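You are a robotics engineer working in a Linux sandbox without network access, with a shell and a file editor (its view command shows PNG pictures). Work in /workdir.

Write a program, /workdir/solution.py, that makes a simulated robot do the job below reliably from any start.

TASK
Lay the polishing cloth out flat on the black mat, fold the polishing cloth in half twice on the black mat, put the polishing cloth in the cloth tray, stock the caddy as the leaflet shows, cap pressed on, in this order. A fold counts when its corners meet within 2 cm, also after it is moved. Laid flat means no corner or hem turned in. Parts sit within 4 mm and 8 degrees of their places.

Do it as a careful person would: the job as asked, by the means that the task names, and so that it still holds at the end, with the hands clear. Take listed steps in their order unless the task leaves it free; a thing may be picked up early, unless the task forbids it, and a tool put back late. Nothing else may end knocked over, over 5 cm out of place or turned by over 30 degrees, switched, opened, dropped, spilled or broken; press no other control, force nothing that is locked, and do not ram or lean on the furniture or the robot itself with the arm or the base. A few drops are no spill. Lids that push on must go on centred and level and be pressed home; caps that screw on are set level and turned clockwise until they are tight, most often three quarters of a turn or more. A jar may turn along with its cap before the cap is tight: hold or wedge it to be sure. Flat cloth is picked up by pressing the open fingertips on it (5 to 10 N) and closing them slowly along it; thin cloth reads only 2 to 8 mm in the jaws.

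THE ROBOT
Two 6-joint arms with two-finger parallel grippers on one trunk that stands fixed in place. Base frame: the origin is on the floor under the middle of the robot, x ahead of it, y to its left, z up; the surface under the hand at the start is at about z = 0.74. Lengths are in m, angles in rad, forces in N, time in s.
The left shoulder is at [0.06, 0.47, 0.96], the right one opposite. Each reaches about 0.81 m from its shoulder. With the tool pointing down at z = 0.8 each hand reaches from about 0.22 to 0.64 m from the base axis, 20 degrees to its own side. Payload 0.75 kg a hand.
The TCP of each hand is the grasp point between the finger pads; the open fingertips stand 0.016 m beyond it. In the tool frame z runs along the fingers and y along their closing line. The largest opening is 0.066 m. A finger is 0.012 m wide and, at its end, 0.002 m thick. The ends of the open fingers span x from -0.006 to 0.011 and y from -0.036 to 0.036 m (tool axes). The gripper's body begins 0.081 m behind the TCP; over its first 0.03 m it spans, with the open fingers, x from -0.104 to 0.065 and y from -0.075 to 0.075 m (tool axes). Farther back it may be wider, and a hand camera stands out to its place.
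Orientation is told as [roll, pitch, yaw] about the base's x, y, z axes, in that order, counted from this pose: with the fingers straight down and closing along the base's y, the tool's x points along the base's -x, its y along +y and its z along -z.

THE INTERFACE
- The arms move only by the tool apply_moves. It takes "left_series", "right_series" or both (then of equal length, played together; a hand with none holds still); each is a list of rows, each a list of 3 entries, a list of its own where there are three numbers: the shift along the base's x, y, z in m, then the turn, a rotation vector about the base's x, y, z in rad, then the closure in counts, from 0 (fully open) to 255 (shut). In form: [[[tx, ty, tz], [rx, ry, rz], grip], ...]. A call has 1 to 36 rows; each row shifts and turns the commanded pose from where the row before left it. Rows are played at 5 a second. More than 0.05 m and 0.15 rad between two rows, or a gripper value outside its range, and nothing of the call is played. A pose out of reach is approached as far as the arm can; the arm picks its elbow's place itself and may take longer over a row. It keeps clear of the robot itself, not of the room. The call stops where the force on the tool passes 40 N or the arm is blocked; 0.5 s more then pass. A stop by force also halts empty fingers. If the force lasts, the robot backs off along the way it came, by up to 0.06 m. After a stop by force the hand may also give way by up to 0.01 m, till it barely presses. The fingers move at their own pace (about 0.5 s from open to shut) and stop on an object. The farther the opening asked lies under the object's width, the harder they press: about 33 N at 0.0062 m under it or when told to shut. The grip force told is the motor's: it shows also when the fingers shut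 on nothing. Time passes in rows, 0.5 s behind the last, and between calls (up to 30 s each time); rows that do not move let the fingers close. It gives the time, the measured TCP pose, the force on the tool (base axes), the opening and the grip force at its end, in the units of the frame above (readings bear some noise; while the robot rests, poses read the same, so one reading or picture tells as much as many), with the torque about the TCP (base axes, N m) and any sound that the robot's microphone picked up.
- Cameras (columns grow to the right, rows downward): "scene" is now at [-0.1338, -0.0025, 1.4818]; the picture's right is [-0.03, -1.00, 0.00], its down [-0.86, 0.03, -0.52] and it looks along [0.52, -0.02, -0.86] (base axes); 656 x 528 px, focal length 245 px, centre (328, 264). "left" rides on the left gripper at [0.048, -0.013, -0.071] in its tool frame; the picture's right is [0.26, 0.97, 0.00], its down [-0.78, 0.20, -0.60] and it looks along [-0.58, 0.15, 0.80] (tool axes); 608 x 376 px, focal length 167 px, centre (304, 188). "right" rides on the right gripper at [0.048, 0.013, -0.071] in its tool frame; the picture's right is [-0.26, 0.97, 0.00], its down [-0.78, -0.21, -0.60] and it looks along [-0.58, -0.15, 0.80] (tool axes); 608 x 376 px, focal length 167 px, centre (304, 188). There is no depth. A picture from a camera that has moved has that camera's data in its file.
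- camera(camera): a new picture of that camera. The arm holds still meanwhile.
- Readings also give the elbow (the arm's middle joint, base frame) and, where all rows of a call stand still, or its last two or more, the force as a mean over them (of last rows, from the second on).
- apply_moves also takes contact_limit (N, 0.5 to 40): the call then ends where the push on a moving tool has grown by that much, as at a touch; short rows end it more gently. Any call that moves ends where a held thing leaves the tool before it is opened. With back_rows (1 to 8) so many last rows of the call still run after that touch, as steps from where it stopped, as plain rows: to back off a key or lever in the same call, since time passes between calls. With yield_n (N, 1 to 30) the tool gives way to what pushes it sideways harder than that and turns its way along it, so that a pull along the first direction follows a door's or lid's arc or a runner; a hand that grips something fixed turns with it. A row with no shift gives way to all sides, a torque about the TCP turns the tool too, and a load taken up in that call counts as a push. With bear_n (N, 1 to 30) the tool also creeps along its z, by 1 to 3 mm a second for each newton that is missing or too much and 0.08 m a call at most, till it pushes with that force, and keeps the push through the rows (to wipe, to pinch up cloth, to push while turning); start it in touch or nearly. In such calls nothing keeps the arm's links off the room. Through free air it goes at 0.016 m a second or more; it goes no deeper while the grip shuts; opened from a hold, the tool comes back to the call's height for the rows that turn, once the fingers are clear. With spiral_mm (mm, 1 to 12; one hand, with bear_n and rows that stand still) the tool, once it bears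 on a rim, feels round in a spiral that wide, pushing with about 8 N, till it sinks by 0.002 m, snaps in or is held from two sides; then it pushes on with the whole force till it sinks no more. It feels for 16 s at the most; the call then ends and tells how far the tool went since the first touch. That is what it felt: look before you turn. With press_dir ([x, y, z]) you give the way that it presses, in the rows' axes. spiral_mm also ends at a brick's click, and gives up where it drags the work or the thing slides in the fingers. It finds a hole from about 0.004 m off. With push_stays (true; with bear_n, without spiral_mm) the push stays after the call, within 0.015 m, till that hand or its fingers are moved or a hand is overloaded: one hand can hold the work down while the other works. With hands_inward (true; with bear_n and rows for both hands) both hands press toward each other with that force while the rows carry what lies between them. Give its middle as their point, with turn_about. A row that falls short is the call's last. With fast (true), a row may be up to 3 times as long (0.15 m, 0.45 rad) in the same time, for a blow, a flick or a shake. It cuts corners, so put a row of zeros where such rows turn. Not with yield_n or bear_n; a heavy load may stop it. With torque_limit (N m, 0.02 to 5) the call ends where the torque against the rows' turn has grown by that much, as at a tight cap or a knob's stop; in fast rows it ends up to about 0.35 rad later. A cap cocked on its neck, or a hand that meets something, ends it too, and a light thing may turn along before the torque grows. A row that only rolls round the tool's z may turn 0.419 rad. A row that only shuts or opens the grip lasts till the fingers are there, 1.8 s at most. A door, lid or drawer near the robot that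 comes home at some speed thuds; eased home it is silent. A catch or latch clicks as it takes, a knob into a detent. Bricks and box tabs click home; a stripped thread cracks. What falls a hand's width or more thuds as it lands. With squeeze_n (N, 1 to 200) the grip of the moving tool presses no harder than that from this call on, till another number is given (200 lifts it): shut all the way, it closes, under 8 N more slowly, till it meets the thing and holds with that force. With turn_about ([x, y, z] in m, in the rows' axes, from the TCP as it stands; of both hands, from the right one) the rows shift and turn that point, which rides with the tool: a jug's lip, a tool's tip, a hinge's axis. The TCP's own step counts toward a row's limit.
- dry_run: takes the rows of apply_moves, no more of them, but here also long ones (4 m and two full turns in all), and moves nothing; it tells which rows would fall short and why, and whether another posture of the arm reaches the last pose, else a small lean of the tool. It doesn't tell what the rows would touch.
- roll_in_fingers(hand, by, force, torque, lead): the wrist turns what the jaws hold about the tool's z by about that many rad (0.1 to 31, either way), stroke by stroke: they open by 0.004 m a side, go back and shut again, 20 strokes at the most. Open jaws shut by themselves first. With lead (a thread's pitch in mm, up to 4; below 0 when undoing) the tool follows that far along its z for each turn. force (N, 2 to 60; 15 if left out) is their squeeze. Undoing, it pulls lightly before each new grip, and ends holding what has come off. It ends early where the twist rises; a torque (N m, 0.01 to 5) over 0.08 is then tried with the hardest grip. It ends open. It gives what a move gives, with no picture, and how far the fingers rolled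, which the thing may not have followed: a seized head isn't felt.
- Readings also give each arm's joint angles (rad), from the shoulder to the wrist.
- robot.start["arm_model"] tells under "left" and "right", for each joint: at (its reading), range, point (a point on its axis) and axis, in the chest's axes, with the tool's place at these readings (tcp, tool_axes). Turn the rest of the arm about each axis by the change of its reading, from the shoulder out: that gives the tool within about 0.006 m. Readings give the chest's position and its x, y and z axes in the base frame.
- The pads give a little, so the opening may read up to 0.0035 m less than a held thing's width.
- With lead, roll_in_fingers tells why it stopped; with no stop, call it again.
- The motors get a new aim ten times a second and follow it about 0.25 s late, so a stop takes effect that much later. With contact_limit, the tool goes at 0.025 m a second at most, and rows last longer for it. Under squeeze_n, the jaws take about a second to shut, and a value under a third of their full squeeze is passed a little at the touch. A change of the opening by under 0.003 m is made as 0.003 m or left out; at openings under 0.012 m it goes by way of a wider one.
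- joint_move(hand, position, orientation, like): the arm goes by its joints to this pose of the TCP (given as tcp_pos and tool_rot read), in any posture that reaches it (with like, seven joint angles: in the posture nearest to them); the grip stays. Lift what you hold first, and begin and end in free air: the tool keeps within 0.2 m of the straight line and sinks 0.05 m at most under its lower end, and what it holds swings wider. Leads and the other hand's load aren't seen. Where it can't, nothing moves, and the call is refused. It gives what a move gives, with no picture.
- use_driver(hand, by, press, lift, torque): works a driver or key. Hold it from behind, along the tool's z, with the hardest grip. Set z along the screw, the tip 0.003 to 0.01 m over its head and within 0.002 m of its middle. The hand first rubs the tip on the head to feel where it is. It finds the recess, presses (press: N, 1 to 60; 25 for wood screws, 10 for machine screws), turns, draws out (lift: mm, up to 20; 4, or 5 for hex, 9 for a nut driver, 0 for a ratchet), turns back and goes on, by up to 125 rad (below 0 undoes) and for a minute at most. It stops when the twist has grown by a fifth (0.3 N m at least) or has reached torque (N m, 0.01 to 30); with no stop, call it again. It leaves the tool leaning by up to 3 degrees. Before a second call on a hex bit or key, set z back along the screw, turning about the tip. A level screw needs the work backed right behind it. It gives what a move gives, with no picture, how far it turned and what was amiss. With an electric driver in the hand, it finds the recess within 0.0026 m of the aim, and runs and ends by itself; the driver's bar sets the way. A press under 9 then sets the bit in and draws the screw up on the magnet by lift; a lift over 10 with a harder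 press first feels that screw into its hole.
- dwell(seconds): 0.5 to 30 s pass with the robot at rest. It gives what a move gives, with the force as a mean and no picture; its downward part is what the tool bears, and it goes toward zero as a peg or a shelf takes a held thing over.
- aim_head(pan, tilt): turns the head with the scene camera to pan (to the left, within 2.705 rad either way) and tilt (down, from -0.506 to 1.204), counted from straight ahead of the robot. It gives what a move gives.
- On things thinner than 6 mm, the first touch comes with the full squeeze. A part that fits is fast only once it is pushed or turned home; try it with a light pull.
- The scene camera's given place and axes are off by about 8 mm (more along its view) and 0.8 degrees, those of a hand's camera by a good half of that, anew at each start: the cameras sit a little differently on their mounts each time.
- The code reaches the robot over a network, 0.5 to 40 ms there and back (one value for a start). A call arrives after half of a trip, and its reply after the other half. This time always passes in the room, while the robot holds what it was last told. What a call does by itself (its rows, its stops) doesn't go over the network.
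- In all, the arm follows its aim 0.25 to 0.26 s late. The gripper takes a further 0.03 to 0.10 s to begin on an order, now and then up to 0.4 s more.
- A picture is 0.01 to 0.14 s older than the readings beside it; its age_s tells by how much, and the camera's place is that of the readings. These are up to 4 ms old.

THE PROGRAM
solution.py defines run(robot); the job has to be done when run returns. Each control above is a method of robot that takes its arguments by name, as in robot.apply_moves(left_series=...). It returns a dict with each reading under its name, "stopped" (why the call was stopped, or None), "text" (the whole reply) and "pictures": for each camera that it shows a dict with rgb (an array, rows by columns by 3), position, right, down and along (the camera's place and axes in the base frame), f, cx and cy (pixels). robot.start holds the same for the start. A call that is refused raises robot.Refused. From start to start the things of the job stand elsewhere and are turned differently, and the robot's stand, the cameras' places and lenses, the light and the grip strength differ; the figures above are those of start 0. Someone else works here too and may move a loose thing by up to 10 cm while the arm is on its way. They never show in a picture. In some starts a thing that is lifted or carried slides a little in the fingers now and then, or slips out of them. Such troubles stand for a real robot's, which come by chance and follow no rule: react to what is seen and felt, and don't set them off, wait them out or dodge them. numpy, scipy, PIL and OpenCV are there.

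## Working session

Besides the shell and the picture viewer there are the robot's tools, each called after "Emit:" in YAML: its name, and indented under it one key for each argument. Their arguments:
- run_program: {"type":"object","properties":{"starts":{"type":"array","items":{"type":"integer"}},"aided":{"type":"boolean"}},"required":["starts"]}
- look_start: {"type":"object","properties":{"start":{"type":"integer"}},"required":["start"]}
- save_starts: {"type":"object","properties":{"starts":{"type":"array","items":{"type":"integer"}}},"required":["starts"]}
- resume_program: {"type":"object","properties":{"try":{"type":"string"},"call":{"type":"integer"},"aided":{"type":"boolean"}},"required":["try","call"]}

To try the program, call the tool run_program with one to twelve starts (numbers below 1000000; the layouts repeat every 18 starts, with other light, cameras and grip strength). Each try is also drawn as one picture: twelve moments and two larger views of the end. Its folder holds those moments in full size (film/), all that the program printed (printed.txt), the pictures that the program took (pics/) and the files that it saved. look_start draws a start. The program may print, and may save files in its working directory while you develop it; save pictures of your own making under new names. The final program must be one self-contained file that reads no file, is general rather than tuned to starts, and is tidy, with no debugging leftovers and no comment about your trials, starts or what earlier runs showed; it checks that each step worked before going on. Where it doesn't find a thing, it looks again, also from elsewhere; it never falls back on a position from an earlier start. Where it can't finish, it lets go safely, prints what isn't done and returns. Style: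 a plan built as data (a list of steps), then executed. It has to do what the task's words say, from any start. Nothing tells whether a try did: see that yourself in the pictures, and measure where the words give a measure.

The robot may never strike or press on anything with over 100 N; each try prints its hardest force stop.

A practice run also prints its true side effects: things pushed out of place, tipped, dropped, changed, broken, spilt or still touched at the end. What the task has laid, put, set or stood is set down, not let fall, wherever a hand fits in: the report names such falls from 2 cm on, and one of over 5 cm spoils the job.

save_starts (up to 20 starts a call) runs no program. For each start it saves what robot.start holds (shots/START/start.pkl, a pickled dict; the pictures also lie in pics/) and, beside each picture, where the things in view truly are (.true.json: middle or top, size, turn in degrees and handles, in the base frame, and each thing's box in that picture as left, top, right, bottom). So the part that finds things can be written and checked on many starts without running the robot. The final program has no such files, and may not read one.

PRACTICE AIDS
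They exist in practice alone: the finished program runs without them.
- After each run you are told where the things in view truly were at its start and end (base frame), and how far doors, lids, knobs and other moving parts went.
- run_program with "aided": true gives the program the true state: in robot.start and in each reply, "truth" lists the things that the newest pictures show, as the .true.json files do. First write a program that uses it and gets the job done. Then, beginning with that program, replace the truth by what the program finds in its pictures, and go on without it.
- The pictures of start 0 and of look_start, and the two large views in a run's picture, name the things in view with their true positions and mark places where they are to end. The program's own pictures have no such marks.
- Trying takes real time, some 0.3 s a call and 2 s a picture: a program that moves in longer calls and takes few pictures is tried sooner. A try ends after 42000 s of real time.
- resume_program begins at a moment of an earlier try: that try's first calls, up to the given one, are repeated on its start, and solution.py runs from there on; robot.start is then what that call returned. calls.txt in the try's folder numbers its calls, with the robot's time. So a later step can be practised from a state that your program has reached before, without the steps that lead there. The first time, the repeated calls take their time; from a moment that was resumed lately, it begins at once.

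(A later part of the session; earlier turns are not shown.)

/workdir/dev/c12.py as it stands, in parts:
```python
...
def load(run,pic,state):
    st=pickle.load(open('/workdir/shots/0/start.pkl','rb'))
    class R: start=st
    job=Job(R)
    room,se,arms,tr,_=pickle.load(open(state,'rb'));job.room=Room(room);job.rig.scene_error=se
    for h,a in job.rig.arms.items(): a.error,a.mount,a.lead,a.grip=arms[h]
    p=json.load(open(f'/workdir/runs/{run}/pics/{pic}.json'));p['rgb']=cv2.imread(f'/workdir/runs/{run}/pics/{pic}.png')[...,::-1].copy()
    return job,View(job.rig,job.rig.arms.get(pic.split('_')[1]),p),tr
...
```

```bash
cd /workdir; cat dev/src/20_calib.py dev/src/25_survey.py dev/src/30_see.py
```

```text
# ---------------------------------------------------------------- cameras

class View:
    """A picture with the true place of its camera."""

    def __init__(self, rig, arm, picture):
        self.rig, self.arm = rig, arm
        self.rgb = np.asarray(picture["rgb"])
        self.f, self.centre = picture["f"], np.array([picture["cx"], picture["cy"]]) - 0.5
        self.given = np.asarray(picture["position"], float), picture_axes(picture)
        if arm:
            axes = self.given[1] @ arm.mount[1].T
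            self.joints = arm.refine(arm.joints, self.given[0] - axes @ arm.mount[0], axes)
            self.width = arm.width
        self.place, self.axes = self.pose()

    def pose(self, error=None):
        if self.arm:
            return self.arm.camera_pose(self.joints, error)
        e = self.rig.scene_error if error is None else error
        return self.given[0] + e[:3], turn(e[3:]) @ self.given[1]

    def pixels(self, points):
        c = (np.asarray(points) - self.place) @ self.axes
        return self.centre + self.f * c[..., :2] / np.maximum(c[..., 2:], 1e-3)

    def rays(self, pixels):
        c = (np.asarray(pixels, float) - self.centre) / self.f
        return np.concatenate([c, np.ones_like(c[..., :1])], -1) @ self.axes.T

    def on_level(self, pixels, z):
        d = self.rays(pixels)
        return self.place + d * (z - self.place[2]) / np.minimum(d[..., 2:], -1e-3)

    def shows(self, pixels, margin=2):
        size = np.array(self.rgb.shape[1::-1])
        return ((pixels >= margin) & (pixels < size - 1 - margin)).all(-1)


def sample(image, pixels):
    return ndimage.map_coordinates(image, [pixels[..., 1], pixels[..., 0]], order=1, mode="nearest")


def edge_points(channel, strength, blur=1.0):
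    """Places of steepest rise, finer than a pixel, with the way of the rise."""
    smooth = cv2.GaussianBlur(channel.astype(np.float32), (0, 0), blur)
    slope = np.dstack([cv2.Sobel(smooth, cv2.CV_32F, 1, 0), cv2.Sobel(smooth, cv2.CV_32F, 0, 1)]) / 8
    size = np.linalg.norm(slope, axis=2)
    v, u = np.nonzero(size[4:-4, 4:-4] > strength)
    v, u = v + 4, u + 4
    points, normals, peak = np.c_[u, v].astype(float), slope[v, u] / size[v, u, None], size[v, u]
    before, after = sample(size, points - normals), sample(size, points + normals)
    points += normals * (0.5 * (before - after) / np.minimum(before - 2 * peak + after, -1e-6))[:, None]
    keep = (peak > before) & (peak >= after)
    return points[keep], normals[keep]


def colours_at(rgb, pixels):
    smooth = cv2.GaussianBlur(rgb.astype(np.float32), (0, 0), 0.8)
    return np.stack([sample(smooth[..., k], pixels) for k in range(3)], -1)


def is_green(c):
    return (c[..., 1] > 1.22 * c[..., 0]) & (c[..., 1] > 1.15 * c[..., 2])


def table_outline(view, hidden=None):
    """Where the green top ends: pixels, the way into the green, and whether it meets the mat."""
    rgb = view.rgb.astype(np.float32)
    points, normals = edge_points(rgb[..., 1] - rgb[..., 0], 3.0)
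    inner, outer = colours_at(rgb, points + 3 * normals), colours_at(rgb, points - 3 * normals)
    keep = is_green(inner) & (outer[:, 1] < 1.15 * outer[:, 0])
    if hidden is not None:
        keep &= sample(hidden.astype(np.float32), points) < 0.5
    dark = (outer.max(1) < 0.95 * inner[:, 1]) & (outer[:, 2] > 0.72 * outer[:, 0])
    return points[keep], normals[keep], dark[keep]


class Room:
    """The mat and the table's edges: x, y, yaw of the mat; near, far, right, left, yaw of the top."""

    def __init__(self, numbers):
        self.numbers = np.array(numbers, float)
        x, y, self.mat_yaw, self.near, self.far, self.right, self.left, yaw = self.numbers
        self.mat = np.array([x, y, MAT_TOP])
        square = np.array([[-1, -1, 0], [1, -1, 0], [1, 1, 0], [-1, 1, 0]]) * MAT_SIDE / 2
        self.mat_corners = self.mat + square @ rot_z(self.mat_yaw).T
        self.top_corners = np.array([[self.near, self.right, TABLE], [self.near, self.left, TABLE],
                                     [self.far, self.left, TABLE], [self.far, self.right, TABLE]]) @ rot_z(yaw).T

    def edges(self):
        rings = self.mat_corners, self.top_corners
        return np.concatenate(rings), np.concatenate([np.roll(r, -1, 0) for r in rings])

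    def mat_margin(self, points):
        """How far inside the mat's edge the points lie."""
        local = (np.asarray(points)[..., :2] - self.mat[:2]) @ rot_z(self.mat_yaw)[:2, :2]
        return MAT_SIDE / 2 - np.abs(local).max(-1)


def edge_planes(room, pose):
    """The room's edges as the camera sees them: both ends, and the plane through them."""
    a, b = ((ends - pose[0]) @ pose[1] for ends in room.edges())
    planes = np.cross(a, b)
    return a, b, planes / np.hypot(planes[:, 0], planes[:, 1])[:, None]


def match_edges(view, outline, room, pose, gate):
    """Pairs outline points with the room's edges: their rays, the edges' numbers, their weights."""
    points, normals, dark = outline
    rays = np.c_[points - view.centre, np.full(len(points), view.f)]
    a, b, planes = edge_planes(room, pose)
    fits = ((rays @ np.cross(planes, a).T > 0) & (rays @ np.cross(b, planes).T > 0)
            & (normals @ planes[:, :2].T > 0.95))
    fits[:, :4] &= dark[:, None]
    miss = np.where(fits, np.abs(rays @ planes.T), np.inf)
    keep = miss.min(1) < gate
    edge, miss = miss.argmin(1)[keep], miss.min(1)[keep]
    crowd = np.maximum(np.bincount(edge, minlength=8)[edge] / 40, 1)
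    return rays[keep], edge, 1 / np.sqrt(crowd * (1 + (3 * miss / gate) ** 2))


def rough_room(view):
    """First idea of the mat and the table from the head's picture."""
    points, normals, dark = table_outline(view)
    places = view.on_level(points, TABLE)
    ways = view.on_level(points + normals, TABLE) - places
    ways /= np.linalg.norm(ways, axis=1, keepdims=True)

    def line(axis, sign, chosen):
        values = places[chosen & (sign * ways[:, axis] > 0.8) & (np.abs(places).max(1) < 1.5), axis]
        if len(values) < 20:
            raise Failed("the table's edges are not in view")
        return values[np.argmax([(np.abs(values - v) < 0.012).sum() for v in values])]

    every = np.ones(len(points), bool)
    near, right, left = line(0, 1, places[:, 0] < 0.4), line(1, 1, ~dark), line(1, -1, places[:, 1] > 0.3)
    far = line(0, -1, every & (places[:, 0] > 0.8))
    rim = dark & (places[:, 0] > near + 0.012) & (places[:, 1] > right + 0.03) & (places[:, 1] < left - 0.03)
    best = None
    for yaw in np.radians(np.arange(-44, 46, 2)):
        local, local_ways = places[rim] @ rot_z(yaw), ways[rim] @ rot_z(yaw)
        middle, votes = np.zeros(3), 0
        for axis in (0, 1):
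            along = np.abs(local_ways[:, axis]) > 0.9
            guesses = local[along, axis] - np.sign(local_ways[along, axis]) * MAT_SIDE / 2
            if len(guesses):
                support = (np.abs(guesses[:, None] - guesses) < 0.005).sum(1)
                middle[axis], votes = guesses[support.argmax()], votes + support.max()
        if best is None or votes > best[0]:
            best = votes, rot_z(yaw) @ middle, yaw
    if best[0] < 80:
        raise Failed("the mat is not in view")
    return Room([best[1][0], best[1][1], best[2], near, far, right, left, 0.0])


def adjust(rig, room, views, outlines, gates):
    """Fits the cameras' and arms' errors and the room to the edges in all the pictures."""
    spans = {None: slice(8, 14), rig.left: slice(14, 31), rig.right: slice(31, 48)}
    state = np.r_[room.numbers, rig.scene_error, rig.left.error, rig.right.error]
    prior = np.r_[room.numbers, np.zeros(40)]
    spread = np.r_[[0.05] * 8, [0.008] * 3, [0.014] * 3, ARM_ERROR_SPREAD, ARM_ERROR_SPREAD]
    for gate in gates:
        normal, pull = np.diag(spread ** -2.0), (prior - state) / spread ** 2
        found = {}
        for view, outline in zip(views, outlines):
            span = spans[view.arm]
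            rays, edge, weight = match_edges(view, outline, Room(state[:8]), view.pose(state[span]), gate)
            weight = weight * min(1.0, 4 / gate)

            def miss(s):
                return weight * np.einsum("ij,ij->i", rays, edge_planes(Room(s[:8]), view.pose(s[span]))[2][edge])

            now, free = miss(state), np.r_[0:8, span]
            slope = np.stack([(miss(state + d) - now) / 1e-6 for d in 1e-6 * np.eye(48)[free]], 1)
            normal[np.ix_(free, free)] += slope.T @ slope
            pull[free] -= slope.T @ now
            found.setdefault(view.arm, []).append(len(edge) / max(len(outline[0]), 1))
        state = state + np.linalg.solve(normal, pull)
    rig.scene_error, rig.left.error, rig.right.error = (state[span] for span in spans.values())
    for view in views:
        view.place, view.axes = view.pose()
    return Room(state[:8]), {arm: float(np.mean(shares)) for arm, shares in found.items()}


def finger_shadow(views):
    """Pixels that are dark in all of a hand's pictures."""
    brightest = np.max([cv2.blur(view.rgb[..., 1], (3, 3)) for view in views], 0)
    return cv2.dilate((brightest < 0.45 * np.percentile(brightest, 75)).astype(np.uint8), np.ones((7, 7))) > 0


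# ---------------------------------------------------------------- the job's state

# For the left hand, mirrored for the right: x, y, z, yaw from outward, lean, spin.
SURVEY_POSES = (
    (0.36, 0.16, 0.98, -0.1, -0.25, 0.0),
    (0.33, 0.15, 0.93, -0.2, 0.35, 1.0),
    (0.44, 0.13, 0.93, 0.5, 0.10, 2.1),
    (0.53, 0.17, 0.95, -0.7, 0.30, 0.6),
    (0.55, 0.30, 0.94, 0.1, 0.00, -0.9),
    (0.47, 0.20, 0.92, -0.1, 0.45, -2.1),
    (0.38, 0.33, 0.95, -0.8, 0.20, -0.3),
    (0.30, 0.22, 0.96, 0.6, 0.15, -0.7),
)


class Job:
    """The rig and what is known of the room and the things."""

    def __init__(self, robot):
        self.rig = Rig(robot)
        self.room = None

    def rest_pose(self, arm):
        return np.array([0.2, arm.side * 0.44, 1.03]), tool_axes(-arm.side * 0.2)

    def park(self, *arms):
        """Lifts the hands and takes them out of the head's view of the table."""
        arms = arms or self.rig.arms.values()
        away = [arm for arm in arms if np.linalg.norm(arm.place - self.rest_pose(arm)[0]) > 0.04]
        low = {arm: [arm.within_reach(at_height(arm.tip, 0.9), arm.pose[1])]
               for arm in away if arm.tip[2] < 0.88}
        if low:
            self.rig.follow(low, 0.035)
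        if away:
            self.rig.swing({arm: self.rest_pose(arm) for arm in away})

    def overview(self):
        self.park()
        return self.rig.look()


def survey(job):
    """Calibrates cameras and arms on the edges of the mat and the table."""
    rig = job.rig
    rig.call("aim_head", pan=0.0, tilt=0.95)
    scene = job.overview()
    room = rough_room(scene)
    room, _ = adjust(rig, room, [scene], [table_outline(scene)], (10, 6, 4))
    taken = {arm: [] for arm in rig.arms.values()}
    for x, y, z, yaw, lean, spin in SURVEY_POSES:
        goals = {}
        for arm in taken:
            place = np.array([x, arm.side * y, z])
            axes = tool_axes(arm.outward(place) + arm.side * yaw, lean) @ rot_z(arm.side * spin)
            goals[arm] = place, axes
        rig.swing(goals)
        rig.call("dwell", seconds=0.5)
        for arm, views in taken.items():
            views.append(rig.look(arm))
    views, outlines = [scene], [table_outline(scene)]
    for own in taken.values():
        hidden = finger_shadow(own)
        views += own
        outlines += [table_outline(view, hidden) for view in own]
    job.room, shares = adjust(rig, room, views, outlines, (30, 25, 20, 14, 10, 6, 4, 3, 2, 2, 1.5))
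    if min(shares.values()) < 0.25:
        raise Failed("the pictures of the mat and the table do not agree")


# ---------------------------------------------------------------- seeing the things

TRAY_SIDE = 0.22
TRAY_FLOOR = TABLE + 0.004
TRAY_RIM = TABLE + 0.024


class Plan:
    """A picture redrawn as seen from above, on one level."""

    def __init__(self, view, z, low, high, step=0.001):
        self.low, self.step, self.z = np.asarray(low, float)[:2], step, z
        xs, ys = (np.arange(low[k], high[k], step) for k in (0, 1))
        self.places = np.dstack(np.meshgrid(xs, ys, [z], indexing="ij"))
        pixels = view.pixels(self.places).astype(np.float32)
        self.seen = view.shows(pixels) & ((self.places - view.place) @ view.axes[:, 2] > 0.01)
        self.rgb = cv2.remap(view.rgb, pixels, None, cv2.INTER_CUBIC).astype(np.float32)
        self.rgb[~self.seen] = 0

    def outline(self, mask):
        contours, _ = cv2.findContours(mask.astype(np.uint8), cv2.RETR_EXTERNAL, cv2.CHAIN_APPROX_NONE)
        contour = max(contours, key=cv2.contourArea)[:, 0, ::-1]
        return np.c_[self.low + self.step * contour, np.full(len(contour), self.z)]

    def at(self, image, points):
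        cells = (np.asarray(points)[..., :2] - self.low) / self.step
        return ndimage.map_coordinates(image.astype(np.float32), np.moveaxis(cells, -1, 0), order=1)


def table_plan(view, room, z, step=0.001):
    return Plan(view, z, (room.near - 0.01, room.right), (room.far - 0.12, room.left + 0.08), step)


def blobs(mask, least):
    """The mask's connected parts of at least `least` pixels, largest first."""
    count, labels, stats, _ = cv2.connectedComponentsWithStats(mask.astype(np.uint8))
    order = sorted(range(1, count), key=lambda k: -stats[k, 4])
    return [labels == k for k in order if stats[k, 4] >= least]


def is_yellow(c):
    r, g, b = c[..., 0], c[..., 1], c[..., 2]
    return (g > 0.64 * r) & (g < 1.08 * r) & (b < 0.47 * g) & (r > 40)


def is_white(c):
    return (c[..., 2] > 0.55 * c[..., 0]) & (c[..., 1] < 1.08 * c[..., 0]) & (c[..., 1] > 0.78 * c[..., 0]) & (c[..., 1] > 95)


def box_around(points):
    """The least rectangle round level points: middle, yaw of its first side, and sides."""
    (x, y), sides, angle = cv2.minAreaRect((points[:, :2] * 1000).astype(np.float32))
    return np.array([x / 1000, y / 1000, points[0, 2]]), np.radians(angle), np.array(sides) / 1000


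@dataclass
class Tip:
    """A corner of the cloth's outline, the ways of its two edges, and how unlike a hem's corner it is."""
    place: np.ndarray
    ways: list
    doubt: float
    blunt: float


class Cloth:
    """The cloth's outline from above. Its corners run near left, near right, far right, far left."""

    def __init__(self, view, room, z=MAT_TOP + 0.001):
        self.plan = plan = table_plan(view, room, z)
        parts = blobs(is_yellow(plan.rgb), 4000)
        if not parts:
            raise Failed("the cloth is not in view")
        tint = np.minimum(plan.rgb[..., 0], plan.rgb[..., 1]) - plan.rgb[..., 2]
        rim = cv2.dilate(parts[0].astype(np.uint8), np.ones((5, 5))) > 0
        core = cv2.erode(parts[0].astype(np.uint8), np.ones((7, 7))) > 0
        self.mask = ndimage.binary_fill_holes(blobs(core | rim & (tint > 0.48 * np.median(tint[parts[0]])), 1)[0])
        self.outline = plan.outline(self.mask)
        self.area = self.mask.sum() * plan.step ** 2
        self.middle = plan.places[self.mask].mean(0)
        self.centre, yaw, sides = box_around(self.outline)
        quarter = int(np.round(yaw / (np.pi / 2)))
        self.yaw, self.sides = yaw - quarter * np.pi / 2, np.roll(sides, quarter)
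        self.ahead, self.leftward = heading(self.yaw), heading(self.yaw + np.pi / 2)
        self.depth = ndimage.distance_transform_edt(self.mask) * plan.step
        if self.area < OPEN_AREA:
            self.yaw = room.mat_yaw
        diagonals = quarters(self.yaw) + np.roll(quarters(self.yaw), 1, 0)
        self.corners = np.array([self.outline[np.argmax(self.outline @ d)] + 0.001 * d for d in diagonals])

    @property
    def is_flat(self):
        """All four corners are out, and no hem is turned in."""
        edges = np.roll(self.corners, -1, 0) - self.corners
        lengths = np.linalg.norm(edges, axis=1)
        inside = np.abs(np.cross(self.outline[:, None] - self.corners, edges)[..., 2] / lengths).min(1)
        square = [tip.place for tip in self.tips() if tip.doubt < 1.6]
        return (lengths.min() > 0.285 and self.area > 0.086 and inside.max() < 0.016
                and all(any(apart(corner, place) < 0.01 for place in square) for corner in self.corners))

    def tips(self):
        """Points of the outline that look like a corner of the hem."""
        smooth = ndimage.gaussian_filter1d(self.outline, 1.5, axis=0, mode="wrap")
        run = np.r_[0.0, np.cumsum(np.linalg.norm(np.diff(smooth, axis=0), axis=1))]
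        ring = np.stack([np.interp(np.arange(0.0, run[-1], 0.001), run, c) for c in smooth.T], 1)
        back, on = np.roll(ring, 24, 0) - ring, np.roll(ring, -24, 0) - ring
        sense = np.sign(np.cross(ring, np.roll(ring, -1, 0))[:, 2].sum())
        angles = np.arctan2(sense * np.cross(on, back)[:, 2], (on * back).sum(1)) % (2 * np.pi)
        tips = []
        for k in np.nonzero((angles == ndimage.minimum_filter1d(angles, 41, mode="wrap")) & (angles < 2.25))[0]:
            legs = [ring[(k + side * np.arange(7, 38)) % len(ring)] for side in (-1, 1)]
            ways = [unit(leg[-8:].mean(0) - leg[:8].mean(0)) for leg in legs]
            bent = sum(np.std(np.cross(leg, way)[:, 2]) for leg, way in zip(legs, ways))
            doubt = abs(np.arccos(np.clip(ways[0] @ ways[1], -1, 1)) - np.pi / 2) / 0.35 + bent / 0.002
            steps = np.linalg.lstsq(np.c_[ways[0], -ways[1]], legs[1].mean(0) - legs[0].mean(0), rcond=None)[0]
            blunt = np.linalg.norm(ring - legs[0].mean(0) - steps[0] * ways[0], axis=1).min()
            tips.append(Tip(ring[k] - 0.002 * unit(ways[0] + ways[1]), ways, doubt, blunt))
        return tips

    def free_mat(self, room, beyond=0.0):
        """For each place of the plan, how far it is from the mat's edge and from other things."""
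        plan = self.plan
        inside = room.mat_margin(plan.places) > 0
        bare = inside & ~ndimage.binary_dilation(self.mask, iterations=5)
        bright = plan.rgb.max(-1)
        things = ndimage.binary_opening(bare & (bright > 1.9 * np.percentile(bright[bare], 30)), iterations=3)
        things |= ndimage.binary_opening(~inside & ~self.mask & is_white(plan.rgb), iterations=3)
        return ndimage.distance_transform_edt((room.mat_margin(plan.places) > -beyond) & ~things) * plan.step

    def rim(self, start, way):
        """Where a line from a point in the cloth leaves it."""
        line = start + np.arange(0.0, 0.45, 0.001)[:, None] * way
        return line[np.nonzero(self.plan.at(self.mask, line) > 0.5)[0].max(initial=0)]




def find_tray(view, room):
    """The tray's middle on its floor, and its yaw."""
    plan = Plan(view, TRAY_RIM, (room.near - 0.01, room.right + 0.01), (0.7, room.mat[1]), 0.002)
    white = ndimage.binary_fill_holes(ndimage.binary_closing(is_white(plan.rgb), iterations=2))
    for part in blobs(cv2.morphologyEx(white.astype(np.uint8), cv2.MORPH_OPEN, np.ones((21, 21))), 8000):
        middle, yaw, sides = box_around(plan.outline(part))
        if np.abs(sides - TRAY_SIDE).max() < 0.03:
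            return at_height(middle, TRAY_FLOOR), (yaw + np.pi / 4) % (np.pi / 2) - np.pi / 4
    raise Failed("the tray is not in view")
```

```bash
cd /workdir; cat dev/src/40_cloth.py; cat dev/dbg.py dev/xh.py
```

```text
# ---------------------------------------------------------------- handling the cloth

CLOTH_SIDE = 0.30
CLOTH_IN_JAWS = 0.0009
PINCH_OPENING = 0.048
PINCH_FORCE = [8.0]
DRAG_REACH = 0.69
STROKE_REACH = 0.71
FRONT = 0.29
OPEN_AREA = 0.07


@dataclass
class Hold:
    """A pinch: its place, the tool's yaw and lean, and what it costs the arm."""
    arm: Arm
    point: np.ndarray
    yaw: float
    lean: float
    cost: float = 0.0

    def pose(self, height=0.0):
        axes = tool_axes(self.yaw, self.lean)
        return self.point + height * UP - axes @ FINGERTIP, axes

    def balls(self):
        return self.arm.balls(self.arm.inverse(*self.pose()), PINCH_OPENING)


def surface_under(room, point):
    return at_height(point, MAT_TOP if room.mat_margin(point) > -0.02 else TABLE)


def holds_at(arm, point, across, twist=0.0):
    """The ways to pinch at a point with the jaws closing about along `across`, best first."""
    holds = []
    for side, off, lean in itertools.product((-1, 1), np.unique([-twist, -twist / 2, 0.0, twist / 2, twist]),
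                                             np.arange(-0.7, 0.75, 0.1)):
        hold = Hold(arm, point, bearing(across) + side * np.pi / 2 + off, lean)
        hold.cost = (max(arm.strain(hold.pose(h)) for h in (0.0, 0.03)) + 2 * abs(lean) + 2 * abs(off)
                     + 0.1 * abs(wrap(hold.yaw - arm.outward(point))))
        if np.isfinite(hold.cost):
            holds.append(hold)
    return sorted(holds, key=lambda hold: hold.cost)


def hold_pair(lefts, rights):
    """The best two pinches that keep the hands apart, with their cost."""
    shapes = {id(hold): hold.balls() for hold in lefts[:40] + rights[:40]}
    for pair in sorted(itertools.product(lefts[:40], rights[:40]), key=lambda p: p[0].cost + p[1].cost):
        if gap_between(*(shapes[id(hold)] for hold in pair)) > 0.02:
            return list(pair), pair[0].cost + pair[1].cost
    return None, np.inf


def pinch(rig, holds, opening=PINCH_OPENING):
    """Presses the open fingertips on the cloth and gathers it between them."""
    for attempt in range(3):
        empty = [hold for hold in holds if attempt == 0 or hold.arm.width < CLOTH_IN_JAWS]
        for hold in empty:
            hold.arm.grip = closure(opening + 0.006 * attempt)
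        if attempt == 0:
            rig.swing({h.arm: h.arm.within_reach(h.point + 0.09 * UP, h.pose()[1]) for h in holds})
        else:
            rig.follow({h.arm: [h.pose(0.025)] for h in empty}, 0.008)
        low = {hold.arm: hold.pose(0.007) for hold in empty}
        rig.follow({arm: [pose] for arm, pose in low.items()}, 0.018)
        rig.settle(low, 0.001, 3)
        rig.press(low, PINCH_FORCE[0] + 2 * attempt)
        rig.nudge({arm: 0 * UP for arm in low}, 255, rows=7)
        rig.ease(low)
        note('pinch', *[f'{h.arm.name[0]} w{h.arm.width * 1e3:.1f}' for h in empty])
        if all(hold.arm.width > CLOTH_IN_JAWS for hold in holds):
            return
    rig.open_to([hold.arm for hold in holds], opening)
    raise Failed("the fingers did not pick the cloth up")


def carry(rig, routes, pace=0.018):
    """Takes the fingertips through their places and axes; the cloth must stay in the jaws."""
    for station in zip(*routes.values()):
        goals = {arm: [arm.within_reach(*pose)] for arm, pose in zip(routes, station)}
        for _ in range(3):
            stopped = rig.follow(goals, pace)
            if any(arm.width < CLOTH_IN_JAWS / 2 for arm in routes):
                raise Failed("the cloth slipped out of the fingers")
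            if not stopped:
                break
            if "left the tool" not in stopped:
                raise Failed("a hand struck something")


def spread(rig, outward):
    """Lets go with the fingertips on the mat, so that they smooth the pinch out."""
    rig.press(outward, 5.0)
    rig.nudge({arm: way * PINCH_OPENING / 2 for arm, way in outward.items()}, closure(PINCH_OPENING), rows=5)
    rig.ease(outward)


def tauten(rig, most):
    """Parts the hands till the cloth between them is taut; gives their span."""
    span = apart(rig.left.tip, rig.right.tip)
    while span < most:
        line = unit(at_height(rig.left.tip - rig.right.tip, 0.0))
        carry(rig, {arm: [(arm.tip + arm.side * 0.004 * line, arm.pose[1])] for arm in rig.arms.values()})
        before, span = span, apart(rig.left.tip, rig.right.tip)
        if span < before + 0.003 or (rig.right.force - rig.left.force) @ line > 2 * 6.0:
            break
    note('span', round(span, 3))
    return span


def hang_and_lay(rig, holds, turned, end, way, length):
    """Lifts the cloth till it hangs free, turns it, and draws it down along `way` till the middle
    of the hands is at `end`. Two hands keep it taut."""
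    top = MAT_TOP + length + 0.04 + max(0.0, end[2] - MAT_TOP - 0.012)
    start = at_height(end - (length + 0.025) * way, top)
    middle = at_height(np.mean([hold.point for hold in holds], 0), top)
    spokes = [at_height(hold.point - middle, 0.0) for hold in holds]

    def go(stations, pace):
        carry(rig, {hold.arm: [(point + rot_z(angle) @ spoke, tool_axes(hold.yaw + angle, hold.lean))
                               for point, angle in stations] for hold, spoke in zip(holds, spokes)}, pace)

    go([(middle, 0.0)], 0.02)
    if len(holds) == 2:
        span = tauten(rig, apart(*spokes) + 0.006)
        spokes = [span / 2 * unit(spoke) for spoke in spokes]
    shares = np.linspace(0, 1, 2 + int(abs(turned) / 0.3))[1:]
    go([(middle + share * (start - middle), share * turned) for share in shares], 0.02)
    rig.call("dwell", seconds=0.5); peek(rig)
    low = end - 0.008 * way + 0.014 * UP
    go([(point, turned) for point in np.linspace(start - 0.02 * UP, low, 3)] + [(end, turned)], 0.015)


def best_place(cloth, room, yaw):
    """Where on the mat the open cloth has most room."""
    free = cloth.free_mat(room)
    side = np.linspace(-1, 1, 31)
    border = np.r_[[(a, b, 0) for a in side for b in (-1, 1)], [(a, b, 0) for a in (-1, 1) for b in side]]
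    border = border @ rot_z(yaw).T * CLOTH_SIDE / 2
    steps = np.arange(-0.06, 0.061, 0.005)
    places = room.mat + np.array([(x, y, 0.0) for x in steps for y in steps])
    clear = cloth.plan.at(free, places[:, None] + border).min(1)
    liked = room.mat + [-0.03, 0.0, 0.0]
    return places[np.argmax(np.minimum(clear, 0.03) - 0.1 * np.linalg.norm(places - liked, axis=1))]


def drag(job, cloth, goal):
    """Draws the cloth by its leading hem, raised so that it clears the mat's edge."""
    rig, room = job.rig, job.room
    way = max(quarters(room.mat_yaw), key=lambda n: n @ (goal - cloth.middle))
    normal = max(quarters(cloth.yaw), key=lambda n: n @ way)
    point = surface_under(room, cloth.rim(cloth.middle, way) - 0.02 * normal)
    length = (goal - point) @ way + (0.0 if cloth.area > OPEN_AREA else CLOTH_SIDE / 2)
    options = []
    for arm in rig.arms.values():
        steps = [s for s in np.linspace(0, max(length, 0.05), 41) if apart(point + s * way, arm.shoulder) < DRAG_REACH]
        for hold in holds_at(arm, point, np.cross(UP, normal), 0.3)[:1] if steps else ():
            options.append((max(steps) - 0.02 * hold.cost, max(steps), hold))
    if not options:
        raise Failed("the cloth is out of reach")
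    _, length, hold = max(options, key=lambda option: option[0])
    pinch(rig, [hold], 0.045)
    axes = tool_axes(hold.yaw)
    carry(rig, {hold.arm: [(at_height(point + share * length * way, MAT_TOP + height), axes)
                           for share, height in ((0.15, RAISE[0]), (0.7, RAISE[0]), (1.0, 0.01))]}, 0.02)
    spread(rig, {hold.arm: 0 * UP})
RAISE = [0.03]


def stroke_routes(lines):
    """Each hand's poses along its line, or None where they are out of reach or the hands would meet."""
    if any(apart(point, arm.shoulder) > STROKE_REACH for arm, line in lines.items() for point in line):
        return None
    for yaws in itertools.product((0.0, 1.3, -1.3), repeat=2):
        if any(yaw and min(point[0] for point in line) < FRONT for yaw, line in zip(yaws, lines.values())):
            continue
        try:
            routes = {arm: [arm.within_reach(point, tool_axes(yaw)) for point in line]
                      for yaw, (arm, line) in zip(yaws, lines.items())}
        except Failed:
            continue
        shapes = [[arm.balls(arm.inverse(*pose), 0.0) for pose in route] for arm, route in routes.items()]
        if min(gap_between(a, b) for a, b in zip(*shapes)) > 0.02:
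            return routes
    return None


def corner_strokes(job, cloth, goal):
    """Strokes that take the two corners that lag most toward their places round `goal`."""
    rig, room = job.rig, job.room
    normals = quarters(room.mat_yaw)
    wanted = goal + (normals + np.roll(normals, 1, 0)) * CLOTH_SIDE / 2
    lags = [(wanted - cloth.corners)[[k, (k + 1) % 4]].mean(0) @ normals[k] for k in range(4)]
    partly_off = room.mat_margin(cloth.corners[[0, 3]]).min() < -0.02 and lags[1] > 0.03
    usable = cloth.plan.places[(cloth.depth > 0.011) & (cloth.free_mat(room, 0.02) > 0.028)]
    for k in [1] if partly_off else np.argsort(lags)[::-1][:2]:
        ends = [k, (k + 1) % 4]
        if not len(usable):
            break
        starts = np.array([at_height(usable[np.linalg.norm(usable - c, axis=1).argmin()], MAT_TOP)
                           for c in cloth.corners[ends]])
        offsets = (starts - at_height_all(cloth.corners[ends], MAT_TOP))
        if np.linalg.norm(offsets, axis=1).max() > 0.08:
            continue
        goals = wanted[ends] + offsets @ rot_z(room.mat_yaw - cloth.yaw).T
        if partly_off:
            goals += min(0.0, (starts[0] - goals[0]) @ normals[2]) * normals[2]
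        for share, arms in itertools.product(np.arange(1.0, 0.19, -0.05), itertools.permutations(rig.arms.values())):
            routes = stroke_routes({arm: np.linspace(a, a + share * (b - a), 4) for arm, a, b in zip(arms, starts, goals)})
            if routes:
                note('edge', k, mm(lags), 'share %.2f' % share, mm(np.linalg.norm(offsets, axis=1)))
                return routes
    return None
def at_height_all(p, z): return np.c_[p[:, :2], np.full(len(p), z)]


def stroke(rig, routes):
    """Presses the shut fingertips on the cloth and slides it with them."""
    for arm in routes:
        arm.grip = closure(0.004)
    rig.swing({arm: arm.within_reach(place + axes @ FINGERTIP + 0.08 * UP, axes)
               for arm, ((place, axes), *_) in routes.items()})
    low = {arm: (route[0][0] + 0.008 * UP, route[0][1]) for arm, route in routes.items()}
    rig.follow({arm: [pose] for arm, pose in low.items()}, 0.018)
    rig.settle(low, 0.0015, 2)
    rig.press(routes, 5.0)
    heights = {arm: (arm.place - route[0][0])[2] * UP for arm, route in routes.items()}
    stopped = rig.follow({arm: [(place + heights[arm], axes) for place, axes in route[1:]]
                          for arm, route in routes.items()}, 0.012, bear_n=3, press_dir=[0, 0, -1])
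    note('stroke', mm([d[2] for d in heights.values()]), [(a.name[0], mm(a.place - r[-1][0])) for a, r in routes.items()])
    for arm in routes:
        arm.push = np.zeros(6)
    rig.nudge(dict.fromkeys(routes, 0.025 * UP))
    if stopped:
        raise Failed("a hand struck something")


def lay_flat(job):
    for attempt in range(MAXTRY[0]):
        cloth = Cloth(job.overview(), job.room)
        goal = best_place(cloth, job.room, job.room.mat_yaw)
        on_mat = cloth.plan.at(cloth.free_mat(job.room), cloth.outline).min() > 0.006
        report(job, cloth, on_mat)
        if cloth.is_flat and on_mat and apart(cloth.centre, goal) < 0.02:
            return cloth
        try:
            if routes := corner_strokes(job, cloth, goal):
                stroke(job.rig, routes)
            else:
                drag(job, cloth, goal)
        except Failed as trouble:
            print("Laying the cloth out again:", trouble)
            let_cloth_go(job)
    raise Failed("the cloth does not lie flat")
MAXTRY = [8]


def let_cloth_go(job):
    """Lowers whatever cloth is in the jaws to the mat, and opens them."""
    rig = job.rig
    holding = [arm for arm in rig.arms.values() if arm.grip == 255 and arm.width > CLOTH_IN_JAWS / 2]
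    if holding:
        rig.follow({arm: [arm.within_reach(at_height(arm.tip + [0.05, 0, 0], MAT_TOP + 0.025), arm.pose[1])]
                    for arm in holding}, 0.02)
    rig.open_to(rig.arms.values(), PINCH_OPENING)


def middle_holds(rig, cloth, inset, attitudes):
    """Pinches at both ends of the cloth's middle line; `attitudes` gives each hand's yaw and lean."""
    near_left, near_right, far_right, far_left = cloth.corners
    sides = (near_left + far_left) / 2, (near_right + far_right) / 2
    line = unit(sides[0] - sides[1])
    return [Hold(arm, at_height(cloth.rim(side - 0.03 * arm.side * line, arm.side * line), MAT_TOP)
                 - inset * arm.side * line - 0.004 * np.cross(line, UP), bearing(line) - np.pi / 2 + yaw, lean)
            for arm, side, (yaw, lean) in zip(rig.arms.values(), sides, attitudes)]


def halves(rig, hold, inset):
    """How far the hem reaches from the shut fingers, toward the robot and away from it."""
    view, tip, lengths = rig.look(hold.arm), hold.arm.tip, []
    for way in (-1, 1):
        corner = tip + [way * 0.128, hold.arm.side * inset, 0.0]
        plan = Plan(view, MAT_TOP + 0.0015, corner - 0.06, corner + 0.06)
        parts = blobs(is_yellow(plan.rgb), 500)
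        if not parts:
            return None
        outline = plan.outline(parts[0])
        lengths.append(way * (outline[np.argmax(outline @ [way, hold.arm.side, 0.0])] - tip)[0])
    return lengths


def fold(job, cloth, inset, attitudes, end, way):
    """Both hands take the cloth's middle line up and lay the hanging halves down on each other."""
    rig = job.rig
    holds = middle_holds(rig, cloth, inset, attitudes)
    pinch(rig, holds)
    measure(job, holds, inset)
    turned = wrap(bearing(way) + np.pi / 2 - bearing(holds[0].point - holds[1].point))
    turned = (turned + np.pi / 4) % np.pi - np.pi / 4
    hang_and_lay(rig, holds, turned, at_height(end, MAT_TOP + 0.012), way, CLOTH_SIDE / 2 - PINCH_OPENING / 2)
    rig.open_to(rig.arms.values(), 0.03)


def fold_once(job, cloth):
    _, right, ahead, _ = quarters(job.room.mat_yaw)
    end = np.array([job.room.mat[0] - 0.02, min(cloth.centre[1] - 0.07, -0.14), 0.0])
    fold(job, cloth, 0.022, ((-np.pi / 2, 0.35), (-np.pi / 2, 0.2)), end, right)


def fold_again(job, cloth):
    _, _, ahead, _ = quarters(job.room.mat_yaw)
    fold(job, cloth, 0.018, ((-np.pi / 2, 0.6), (np.pi / 2, 0.6)), cloth.centre + 0.04 * ahead, ahead)
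import pickle, time, os
np.set_printoptions(precision=4, suppress=True, linewidth=170)
TRUTH = {}
NCALL = [0]
def note_truth(r):
    for t in r.get('truth') or []:
        TRUTH[t['name'] + ('*' if 'top' in t else '')] = t
class Spy:
    def __init__(self, robot):
        self.robot, self.start, self.Refused = robot, robot.start, robot.Refused
        note_truth(robot.start)
    def __getattr__(self, name):
        def f(**kw):
            r = getattr(self.robot, name)(**kw)
            NCALL[0] += 1
            note_truth(r)
            if r.get('stopped'): print('   [call %d stopped: %s]' % (NCALL[0], str(r['stopped'])[:150]))
            return r
        return f
def mine(job, p):
    m = TRUTH['black mat*']['top']
    return job.room.mat + (np.asarray(p) - m) @ rot_z(job.room.mat_yaw).T
def cloth_truth(job, tag=''):
    t = TRUTH['polishing cloth']
    c = mine(job, t['own_corners'])
    print(tag, 'call', NCALL[0], 'open', t['lies_open'], 'top', t['top_z'], 'corners', np.round(c, 3).tolist(), 'clock %.0f' % (time.time() - T0))
    return c
def save_state(job):
    r = job.rig
    d = {k: v for k, v in vars(job).items() if k not in ('rig', 'room')}
    pickle.dump((job.room.numbers, r.scene_error, {h: (a.error, a.mount, a.lead, a.grip) for h, a in r.arms.items()}, TRUTH, NCALL[0]), open('state%d.pkl' % NCALL[0], 'wb'))
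def load_state(robot, path):
    room, se, arms, tr, NCALL[0] = pickle.load(open(path, 'rb'))
    TRUTH.update(tr)
    rb = Spy(robot)
    st = dict(pickle.load(open('/workdir/shots/0/start.pkl', 'rb')))
    real = rb.start
    rb.start = st
    job = Job(rb)
    job.room, job.rig.scene_error = Room(room), se
    for h, a in job.rig.arms.items():
        a.error, a.mount, a.lead, a.grip = arms[h]
        if 'left_width' in real: a.read(real)
    job.rig.call('dwell', seconds=0.5)
    return job
T0 = time.time()
def run(robot):
    import traceback
    try: main(robot)
    except Exception as e:
        print('ERR', repr(e), [f'{f.name}:{f.lineno}' for f in traceback.extract_tb(e.__traceback__)][1:])
def mm(v): return (np.asarray(v) * 1e3).round().astype(int).tolist()
def note(*a): print(' ', *a)
PEEK = [False]
def peek(rig):
    if PEEK[0]:
        rig.look(); print('   corners', [mm(np.array(c) - [0, 0, .742]) for c in TRUTH['polishing cloth']['own_corners']])
def variant():
    for i in range(100):
        try:
            os.close(os.open('/workdir/v/lock%d' % i, os.O_CREAT | os.O_EXCL)); return i
        except FileExistsError: pass
def tip_pose(tip, axes): return tip - axes @ FINGERTIP, axes
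```

```bash
cd /workdir; cat dev/x17.py dev/x26.py dev/x29.py dev/x21.py
```

```text
def report(job, cl, on_mat): pass
def truth(job): return mine(job, TRUTH['polishing cloth']['own_corners'])
def order(job):
    c = truth(job); m = c.mean(0)
    return [int(np.argmax((c - m) @ d)) for d in ([-1, 1, 0], [-1, -1, 0], [1, -1, 0], [1, 1, 0])]
def trace(job, o, tag):
    job.rig.look(job.rig.left); job.rig.look(job.rig.right); c = truth(job)[o]; r = job.rig
    print(tag, 'L', mm(c[3] - c[0]), 'R', mm(c[2] - c[1]), mm(c[0] - r.left.tip)[::2], mm([r.left.tip[2] - MAT_TOP, r.right.tip[2] - MAT_TOP]))
def lay2(job, o, holds, x0, stations):
    rig = job.rig
    top = MAT_TOP + .166
    middle = at_height(np.mean([h.point for h in holds], 0), top)
    spokes = [at_height(h.point - middle, 0.0) for h in holds]
    def go(points, pace): carry(rig, {h.arm: [(p + s, tool_axes(h.yaw, h.lean)) for p in points] for h, s in zip(holds, spokes)}, pace)
    go([middle], .02)
    span = tauten(rig, apart(*spokes) + 0.006); spokes = [span / 2 * unit(s) for s in spokes]
    go([np.array([x0, middle[1], top])], .02); rig.call('dwell', seconds=1.0); trace(job, o, 'hang')
    for dx, z in stations:
        go([np.array([x0 + dx / 1e3, middle[1], MAT_TOP + z / 1e3])], .015); trace(job, o, f'{dx},{z}')
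    rig.open_to(rig.arms.values(), 0.03)
def main(robot):
    V = variant()
    A = [(0, 150), (60, 132), (120, 112), (170, 85), (220, 48), (260, 14)]
    x0, st = ((.295, A), (.56, [(-a, b) for a, b in A]))[V]
    job = load_state(robot, '/workdir/runs/020_start5/state82.pkl'); rig = job.rig
    cl = Cloth(job.overview(), job.room); o = order(job); c0 = truth(job)[o]
    holds = middle_holds(rig, cl, .022, ((-np.pi / 2, .35), (np.pi / 2, .35)))
    for h in holds: h.point = h.point + [0.008, 0, 0]
    pinch(rig, holds)
    lay2(job, o, holds, x0, st)
    job.park(); trace(job, o, 'free'); print(TRUTH['polishing cloth']['top_z']); save_state(job)
def report(job, cl, on_mat): pass
def truth(job): return mine(job, TRUTH['polishing cloth']['own_corners'])
def main(robot):
    job = load_state(robot, '/workdir/runs/032_start5/state124.pkl'); rig = job.rig; L, R = rig.left, rig.right
    cl = Cloth(job.overview(), job.room); print(mm(truth(job)), cl.yaw, cl.sides)
    goal = np.array([.435, -.02, MAT_TOP]); start = at_height(cl.centre, MAT_TOP)
    lines = {}
    for arm, spoke in ((L, [0, .12, 0]), (R, [.02, -.11, 0])):
        lines[arm] = [start + s * (goal - start) + rot_z(cl.yaw + s * (np.pi / 2 - cl.yaw)) @ spoke * (1 + .015 * s) for s in np.linspace(0, 1, 10)]
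    routes = stroke_routes(lines); print(routes is not None)
    stroke(rig, routes)
    cl = Cloth(job.overview(), job.room); print(mm(truth(job)), cl.yaw, cl.sides, TRUTH['polishing cloth']['top_z']); save_state(job)
def report(job, cl, on_mat): pass
def truth(job): return mine(job, TRUTH['polishing cloth']['own_corners'])
def trace(job, tag, hands=False):
    r = job.rig
    if hands: r.look(r.left); r.look(r.right)
    else: r.look()
    c = truth(job)
    print(tag, [mm(p - [0, 0, MAT_TOP]) for p in c], 'tip', mm(r.left.tip - [0, 0, MAT_TOP]), 'worst', mm(max(np.linalg.norm(a - b) for a in c for b in c)))
X, Y = np.eye(3)[:2]
def plough(job, hems, axes, out, inner, outer, force, drop):
    rig = job.rig; opening = inner + outer
    ax = {a: turn(np.cross(UP, out) * np.arcsin(drop / opening)) @ axes[a] for a in hems}
    p = {a: at_height(h + (outer - inner) / 2 * out, MAT_TOP + .0025) for a, h in hems.items()}
    pose = lambda a, z: (p[a] + z * UP - ax[a] @ FINGERTIP, ax[a])
    for a in hems: a.grip = closure(opening)
    rig.swing({a: (pose(a, .06)[0] + a.side * .03 * Y, ax[a]) for a in hems})
    low = {a: pose(a, .007) for a in hems}
    rig.follow({a: [pose(a, .03), low[a]] for a in hems}, .018); rig.settle(low, .001, 3)
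    rig.press(low, force); t0 = {a: a.tip for a in hems}
    rig.nudge({a: -out * (opening / 2 + .003) + a.side * .005 * Y for a in hems}, 255, rows=15)
    rig.stand({a: [255] * 2 for a in hems}); rig.ease(low)
    print(*[(mm(t0[a] - p[a]), mm(a.tip - t0[a]), 'w%.1f' % (a.width * 1e3)) for a in hems])
def side(job):
    rig = job.rig; L = rig.left; c = truth(job).mean(0)
    rig.swing({L: L.within_reach(at_height(c + [-.03, .045, 0], .79), tool_axes(-1.2, .6))}); rig.look(L); job.park()
def main(robot):
    V = variant()
    job = load_state(robot, '/workdir/runs/050_start5/state138.pkl'); rig = job.rig; L, R = rig.left, rig.right
    cl = Cloth(job.overview(), job.room); c0 = truth(job); nl, nr, fr, fl = cl.corners
    ax = {L: tool_axes(np.pi / 2, -.33), R: tool_axes(-np.pi / 2, -.33)}
    def go(points, pace): carry(rig, {a: [(p + spokes[a], ax[a]) for p in points] for a in (L, R)}, pace)
    hems = {L: cl.rim(nl + [.04, -.018, 0], -X), R: cl.rim(nr + [.04, .018, 0], -X)}
    plough(job, hems, ax, -X, .040, .008, 10, .002); trace(job, 'picked', True)
    off = truth(job)[[0, 3]].mean(0) - L.tip
    middle = (L.tip + R.tip) / 2; spokes = {a: a.side * Y * (apart(L.tip, R.tip) / 2 + .002) for a in (L, R)}; print('span', mm(2 * spokes[L]))
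    P = lambda x, z, y=middle[1]: np.array([x, y, MAT_TOP + z / 1e3])
    y1 = c0[[1, 2], 1].mean() - off[1] - spokes[L][1]; y = lambda s: middle[1] + s * (y1 - middle[1])
    go([P(.335, 55), P(.38, 110, y(.25)), P(.43, 120, y(.5)), P(.48, 85, y(.8))], .015); trace(job, 'over', True)
    e2 = truth(job)[[1, 2]].mean(0)
    goals = {a: a.within_reach(P(e2[0] - .052, 16, e2[1] - off[1] - spokes[L][1]) + spokes[a], ax[a]) for a in (L, R)}
    rig.follow({a: [g] for a, g in goals.items()}, .012); rig.settle(goals, .0015, 2); trace(job, 'down', True)
    if V == 0:
        rig.press(goals, 3.0); rig.nudge({a: .030 * X for a in (L, R)}, closure(.06), rows=10); rig.ease(goals)
    else:
        rig.nudge({a: .02 * X for a in (L, R)}, 0, rows=10)
    trace(job, 'open', True)
    rig.follow({a: [a.within_reach(a.tip + .05 * UP, a.pose[1])] for a in (L, R)})
    job.park(); trace(job, 'free'); print(TRUTH['polishing cloth']['top_z']); save_state(job); side(job)
def report(job, cl, on_mat): pass
def truth(job): return mine(job, TRUTH['polishing cloth']['own_corners'])
def trace(job, tag, way=np.array([-1., 0, 0])):
    job.rig.look(); c = truth(job)[[3, 0, 1, 2]]; d = c - c.mean(0)
    print(tag, 'len', mm(d @ -way), 'lat', mm(d @ np.cross(UP, way)), 'worst', mm(max(np.linalg.norm(a - b) for a in c for b in c)))
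def wedge(job, arm, nose, out, yaw, inner, outer, force, thick):
    rig = job.rig; opening = inner + outer
    axes = turn(np.cross(UP, out) * np.arcsin(thick * .6 / opening)) @ tool_axes(yaw)
    p = at_height(nose + (outer - inner) / 2 * out, MAT_TOP + thick * .7)
    pose = lambda z: (p + z * UP - axes @ FINGERTIP, axes)
    arm.grip = closure(opening)
    rig.swing({arm: pose(.06)})
    low = {arm: pose(.007)}
    rig.follow({arm: [low[arm]]}, .018); rig.settle(low, .001, 3)
    rig.press(low, force); rig.look(arm)
    rig.nudge({arm: 0 * UP}, 255, rows=7); rig.ease(low); rig.look(arm)
    print('off', mm(arm.tip - p), 'w%.1f' % (arm.width * 1e3))
A = ((260, 150), (200, 132), (140, 112), (90, 85), (40, 48), (0, 16))
B = ((280, 145), (180, 125), (120, 105), (0, 16))
C = ((260, 150), (200, 125), (150, 95), (110, 60), (70, 30), (0, 16))
D = ((160, 150), (130, 125), (0, 16))
def main(robot):
    job = load_state(robot, '/workdir/runs/036_start5/state158.pkl'); rig = job.rig; R = rig.right
    view = job.overview(); cl = Cloth(view, job.room); c0 = truth(job); trace(job, 'before')
    out = np.array([-1., 0, 0]); nose = cl.rim(cl.middle, out); print(mm(nose), mm(cl.corners[:, :2]))
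    wedge(job, R, nose + [.003, 0, 0], out, -np.pi / 2, .034, .012, 8, .0046); trace(job, 'picked')
    ax = tool_axes(-np.pi / 2); top = MAT_TOP + .18
    carry(rig, {R: [(at_height(R.tip + [.06, 0, 0], top), ax)]}); trace(job, 'hang'); print(mm(truth(job)[[3, 0, 1, 2], 2] - R.tip[2]))
    for name, prof, sg, pace in (('A', A, -1, .015), ('A', A, 1, .015), ('B', B, -1, .015), ('C', C, -1, .015), ('D', D, -1, .015), ('A fast', A, -1, .045)):
        way = np.array([sg, 0., 0]); end = np.array([.30 if sg < 0 else .57, -.12, 0])
        carry(rig, {R: [(at_height(end - prof[0][0] / 1e3 * way, top), ax)]}, .025)
        rig.follow({R: [R.within_reach(at_height(end - b / 1e3 * way, MAT_TOP + z / 1e3), ax) for b, z in prof]}, pace)
        trace(job, f'{name} {sg} w{R.width * 1e3:.1f}', way)
        carry(rig, {R: [(at_height(R.tip - .06 * way, top), ax)]}, .025)
    tray, yaw = find_tray(view, job.room); way = heading(yaw + np.pi); ax = tool_axes(yaw - np.pi / 2); end = tray + .078 * way
    carry(rig, {R: [(at_height(end - .165 * way, top + .02), ax)] + [(at_height(end - b / 1e3 * way, TRAY_FLOOR + z / 1e3), ax) for b, z in ((165, 150), (130, 125), (0, 20))]}, .015)
    trace(job, 'tray', way); rig.open_to([R], .024); job.park(); trace(job, 'free', way); save_state(job)
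```

```bash
cd /workdir; nproc; free -g | head -2; cat dev/mix.py; ls runs | tail -8; python3 dev/mix.py 056_start5 12 3; python3 - <<'E'
import pickle,glob
import numpy as np
p=sorted(glob.glob('/workdir/runs/036_start5/state*.pkl'))[-1]
print(pickle.load(open(p,'rb'))[3]['polishing cloth'])
E
```

```text
2
               total        used        free      shared  buff/cache   available
Mem:               3           0           3           0           0           3
# mix.py RUN[,RUN] n [cols] [skip]: the last n pictures (scene cropped to mat+tray), skipping names containing `skip`
import sys,cv2,numpy as np,glob,json
cols=int(sys.argv[3]) if len(sys.argv)>3 else 4; skip=sys.argv[4].split(',') if len(sys.argv)>4 else []
fs=[f for r in sys.argv[1].split(',') for f in sorted([f for f in glob.glob(f'/workdir/runs/{r}/pics/*.png') if not any(s in f for s in skip)],key=lambda f:int(f.split('/')[-1].split('_')[0]))[-int(sys.argv[2]):]]
ims=[];W=min(460,1840//cols);H=W*3//4
for f in fs:
    im=cv2.imread(f)
    if 'scene' in f:
        j=json.load(open(f[:-3]+'json'));s=j['f']/245
        c=np.array([0.40,-0.19,0.78])-j['position'];z=c@j['along'];u=int(328+j['f']*(c@j['right'])/z);v=int(264+j['f']*(c@j['down'])/z)
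        w,h=int(100*s),int(75*s);im=im[v-h:v+h,u-w:u+w]
    else: im=np.ascontiguousarray(im[::-1,::-1][:,54:554])
    im=cv2.resize(im,(W,H),interpolation=cv2.INTER_CUBIC);cv2.putText(im,f.split('/')[3][:3]+'/'+f.split('/')[3][9:]+':'+f.split('/')[-1][:5],(4,16),0,0.5,(0,0,255),2);ims.append(im)
while len(ims)%cols: ims.append(ims[0]*0)
cv2.imwrite('/workdir/v/a.png',np.vstack([np.hstack(ims[i:i+cols]) for i in range(0,len(ims),cols)]))
049_start5
050_start5
051_start5
052_start5
053_start5
054_start5
055_start5
056_start5
{'name': 'polishing cloth', 'centre': [0.349, -0.103, 0.747], 'corners': [[0.287, -0.035, 0.76], [0.271, -0.175, 0.743], [0.424, -0.179, 0.744], [0.424, -0.031, 0.743]], 'top_z': 0.776, 'own_corners': [[0.424, -0.179, 0.744], [0.416, -0.177, 0.743], [0.407, -0.181, 0.743], [0.419, -0.175, 0.747]], 'lies_open': 0.26}
```

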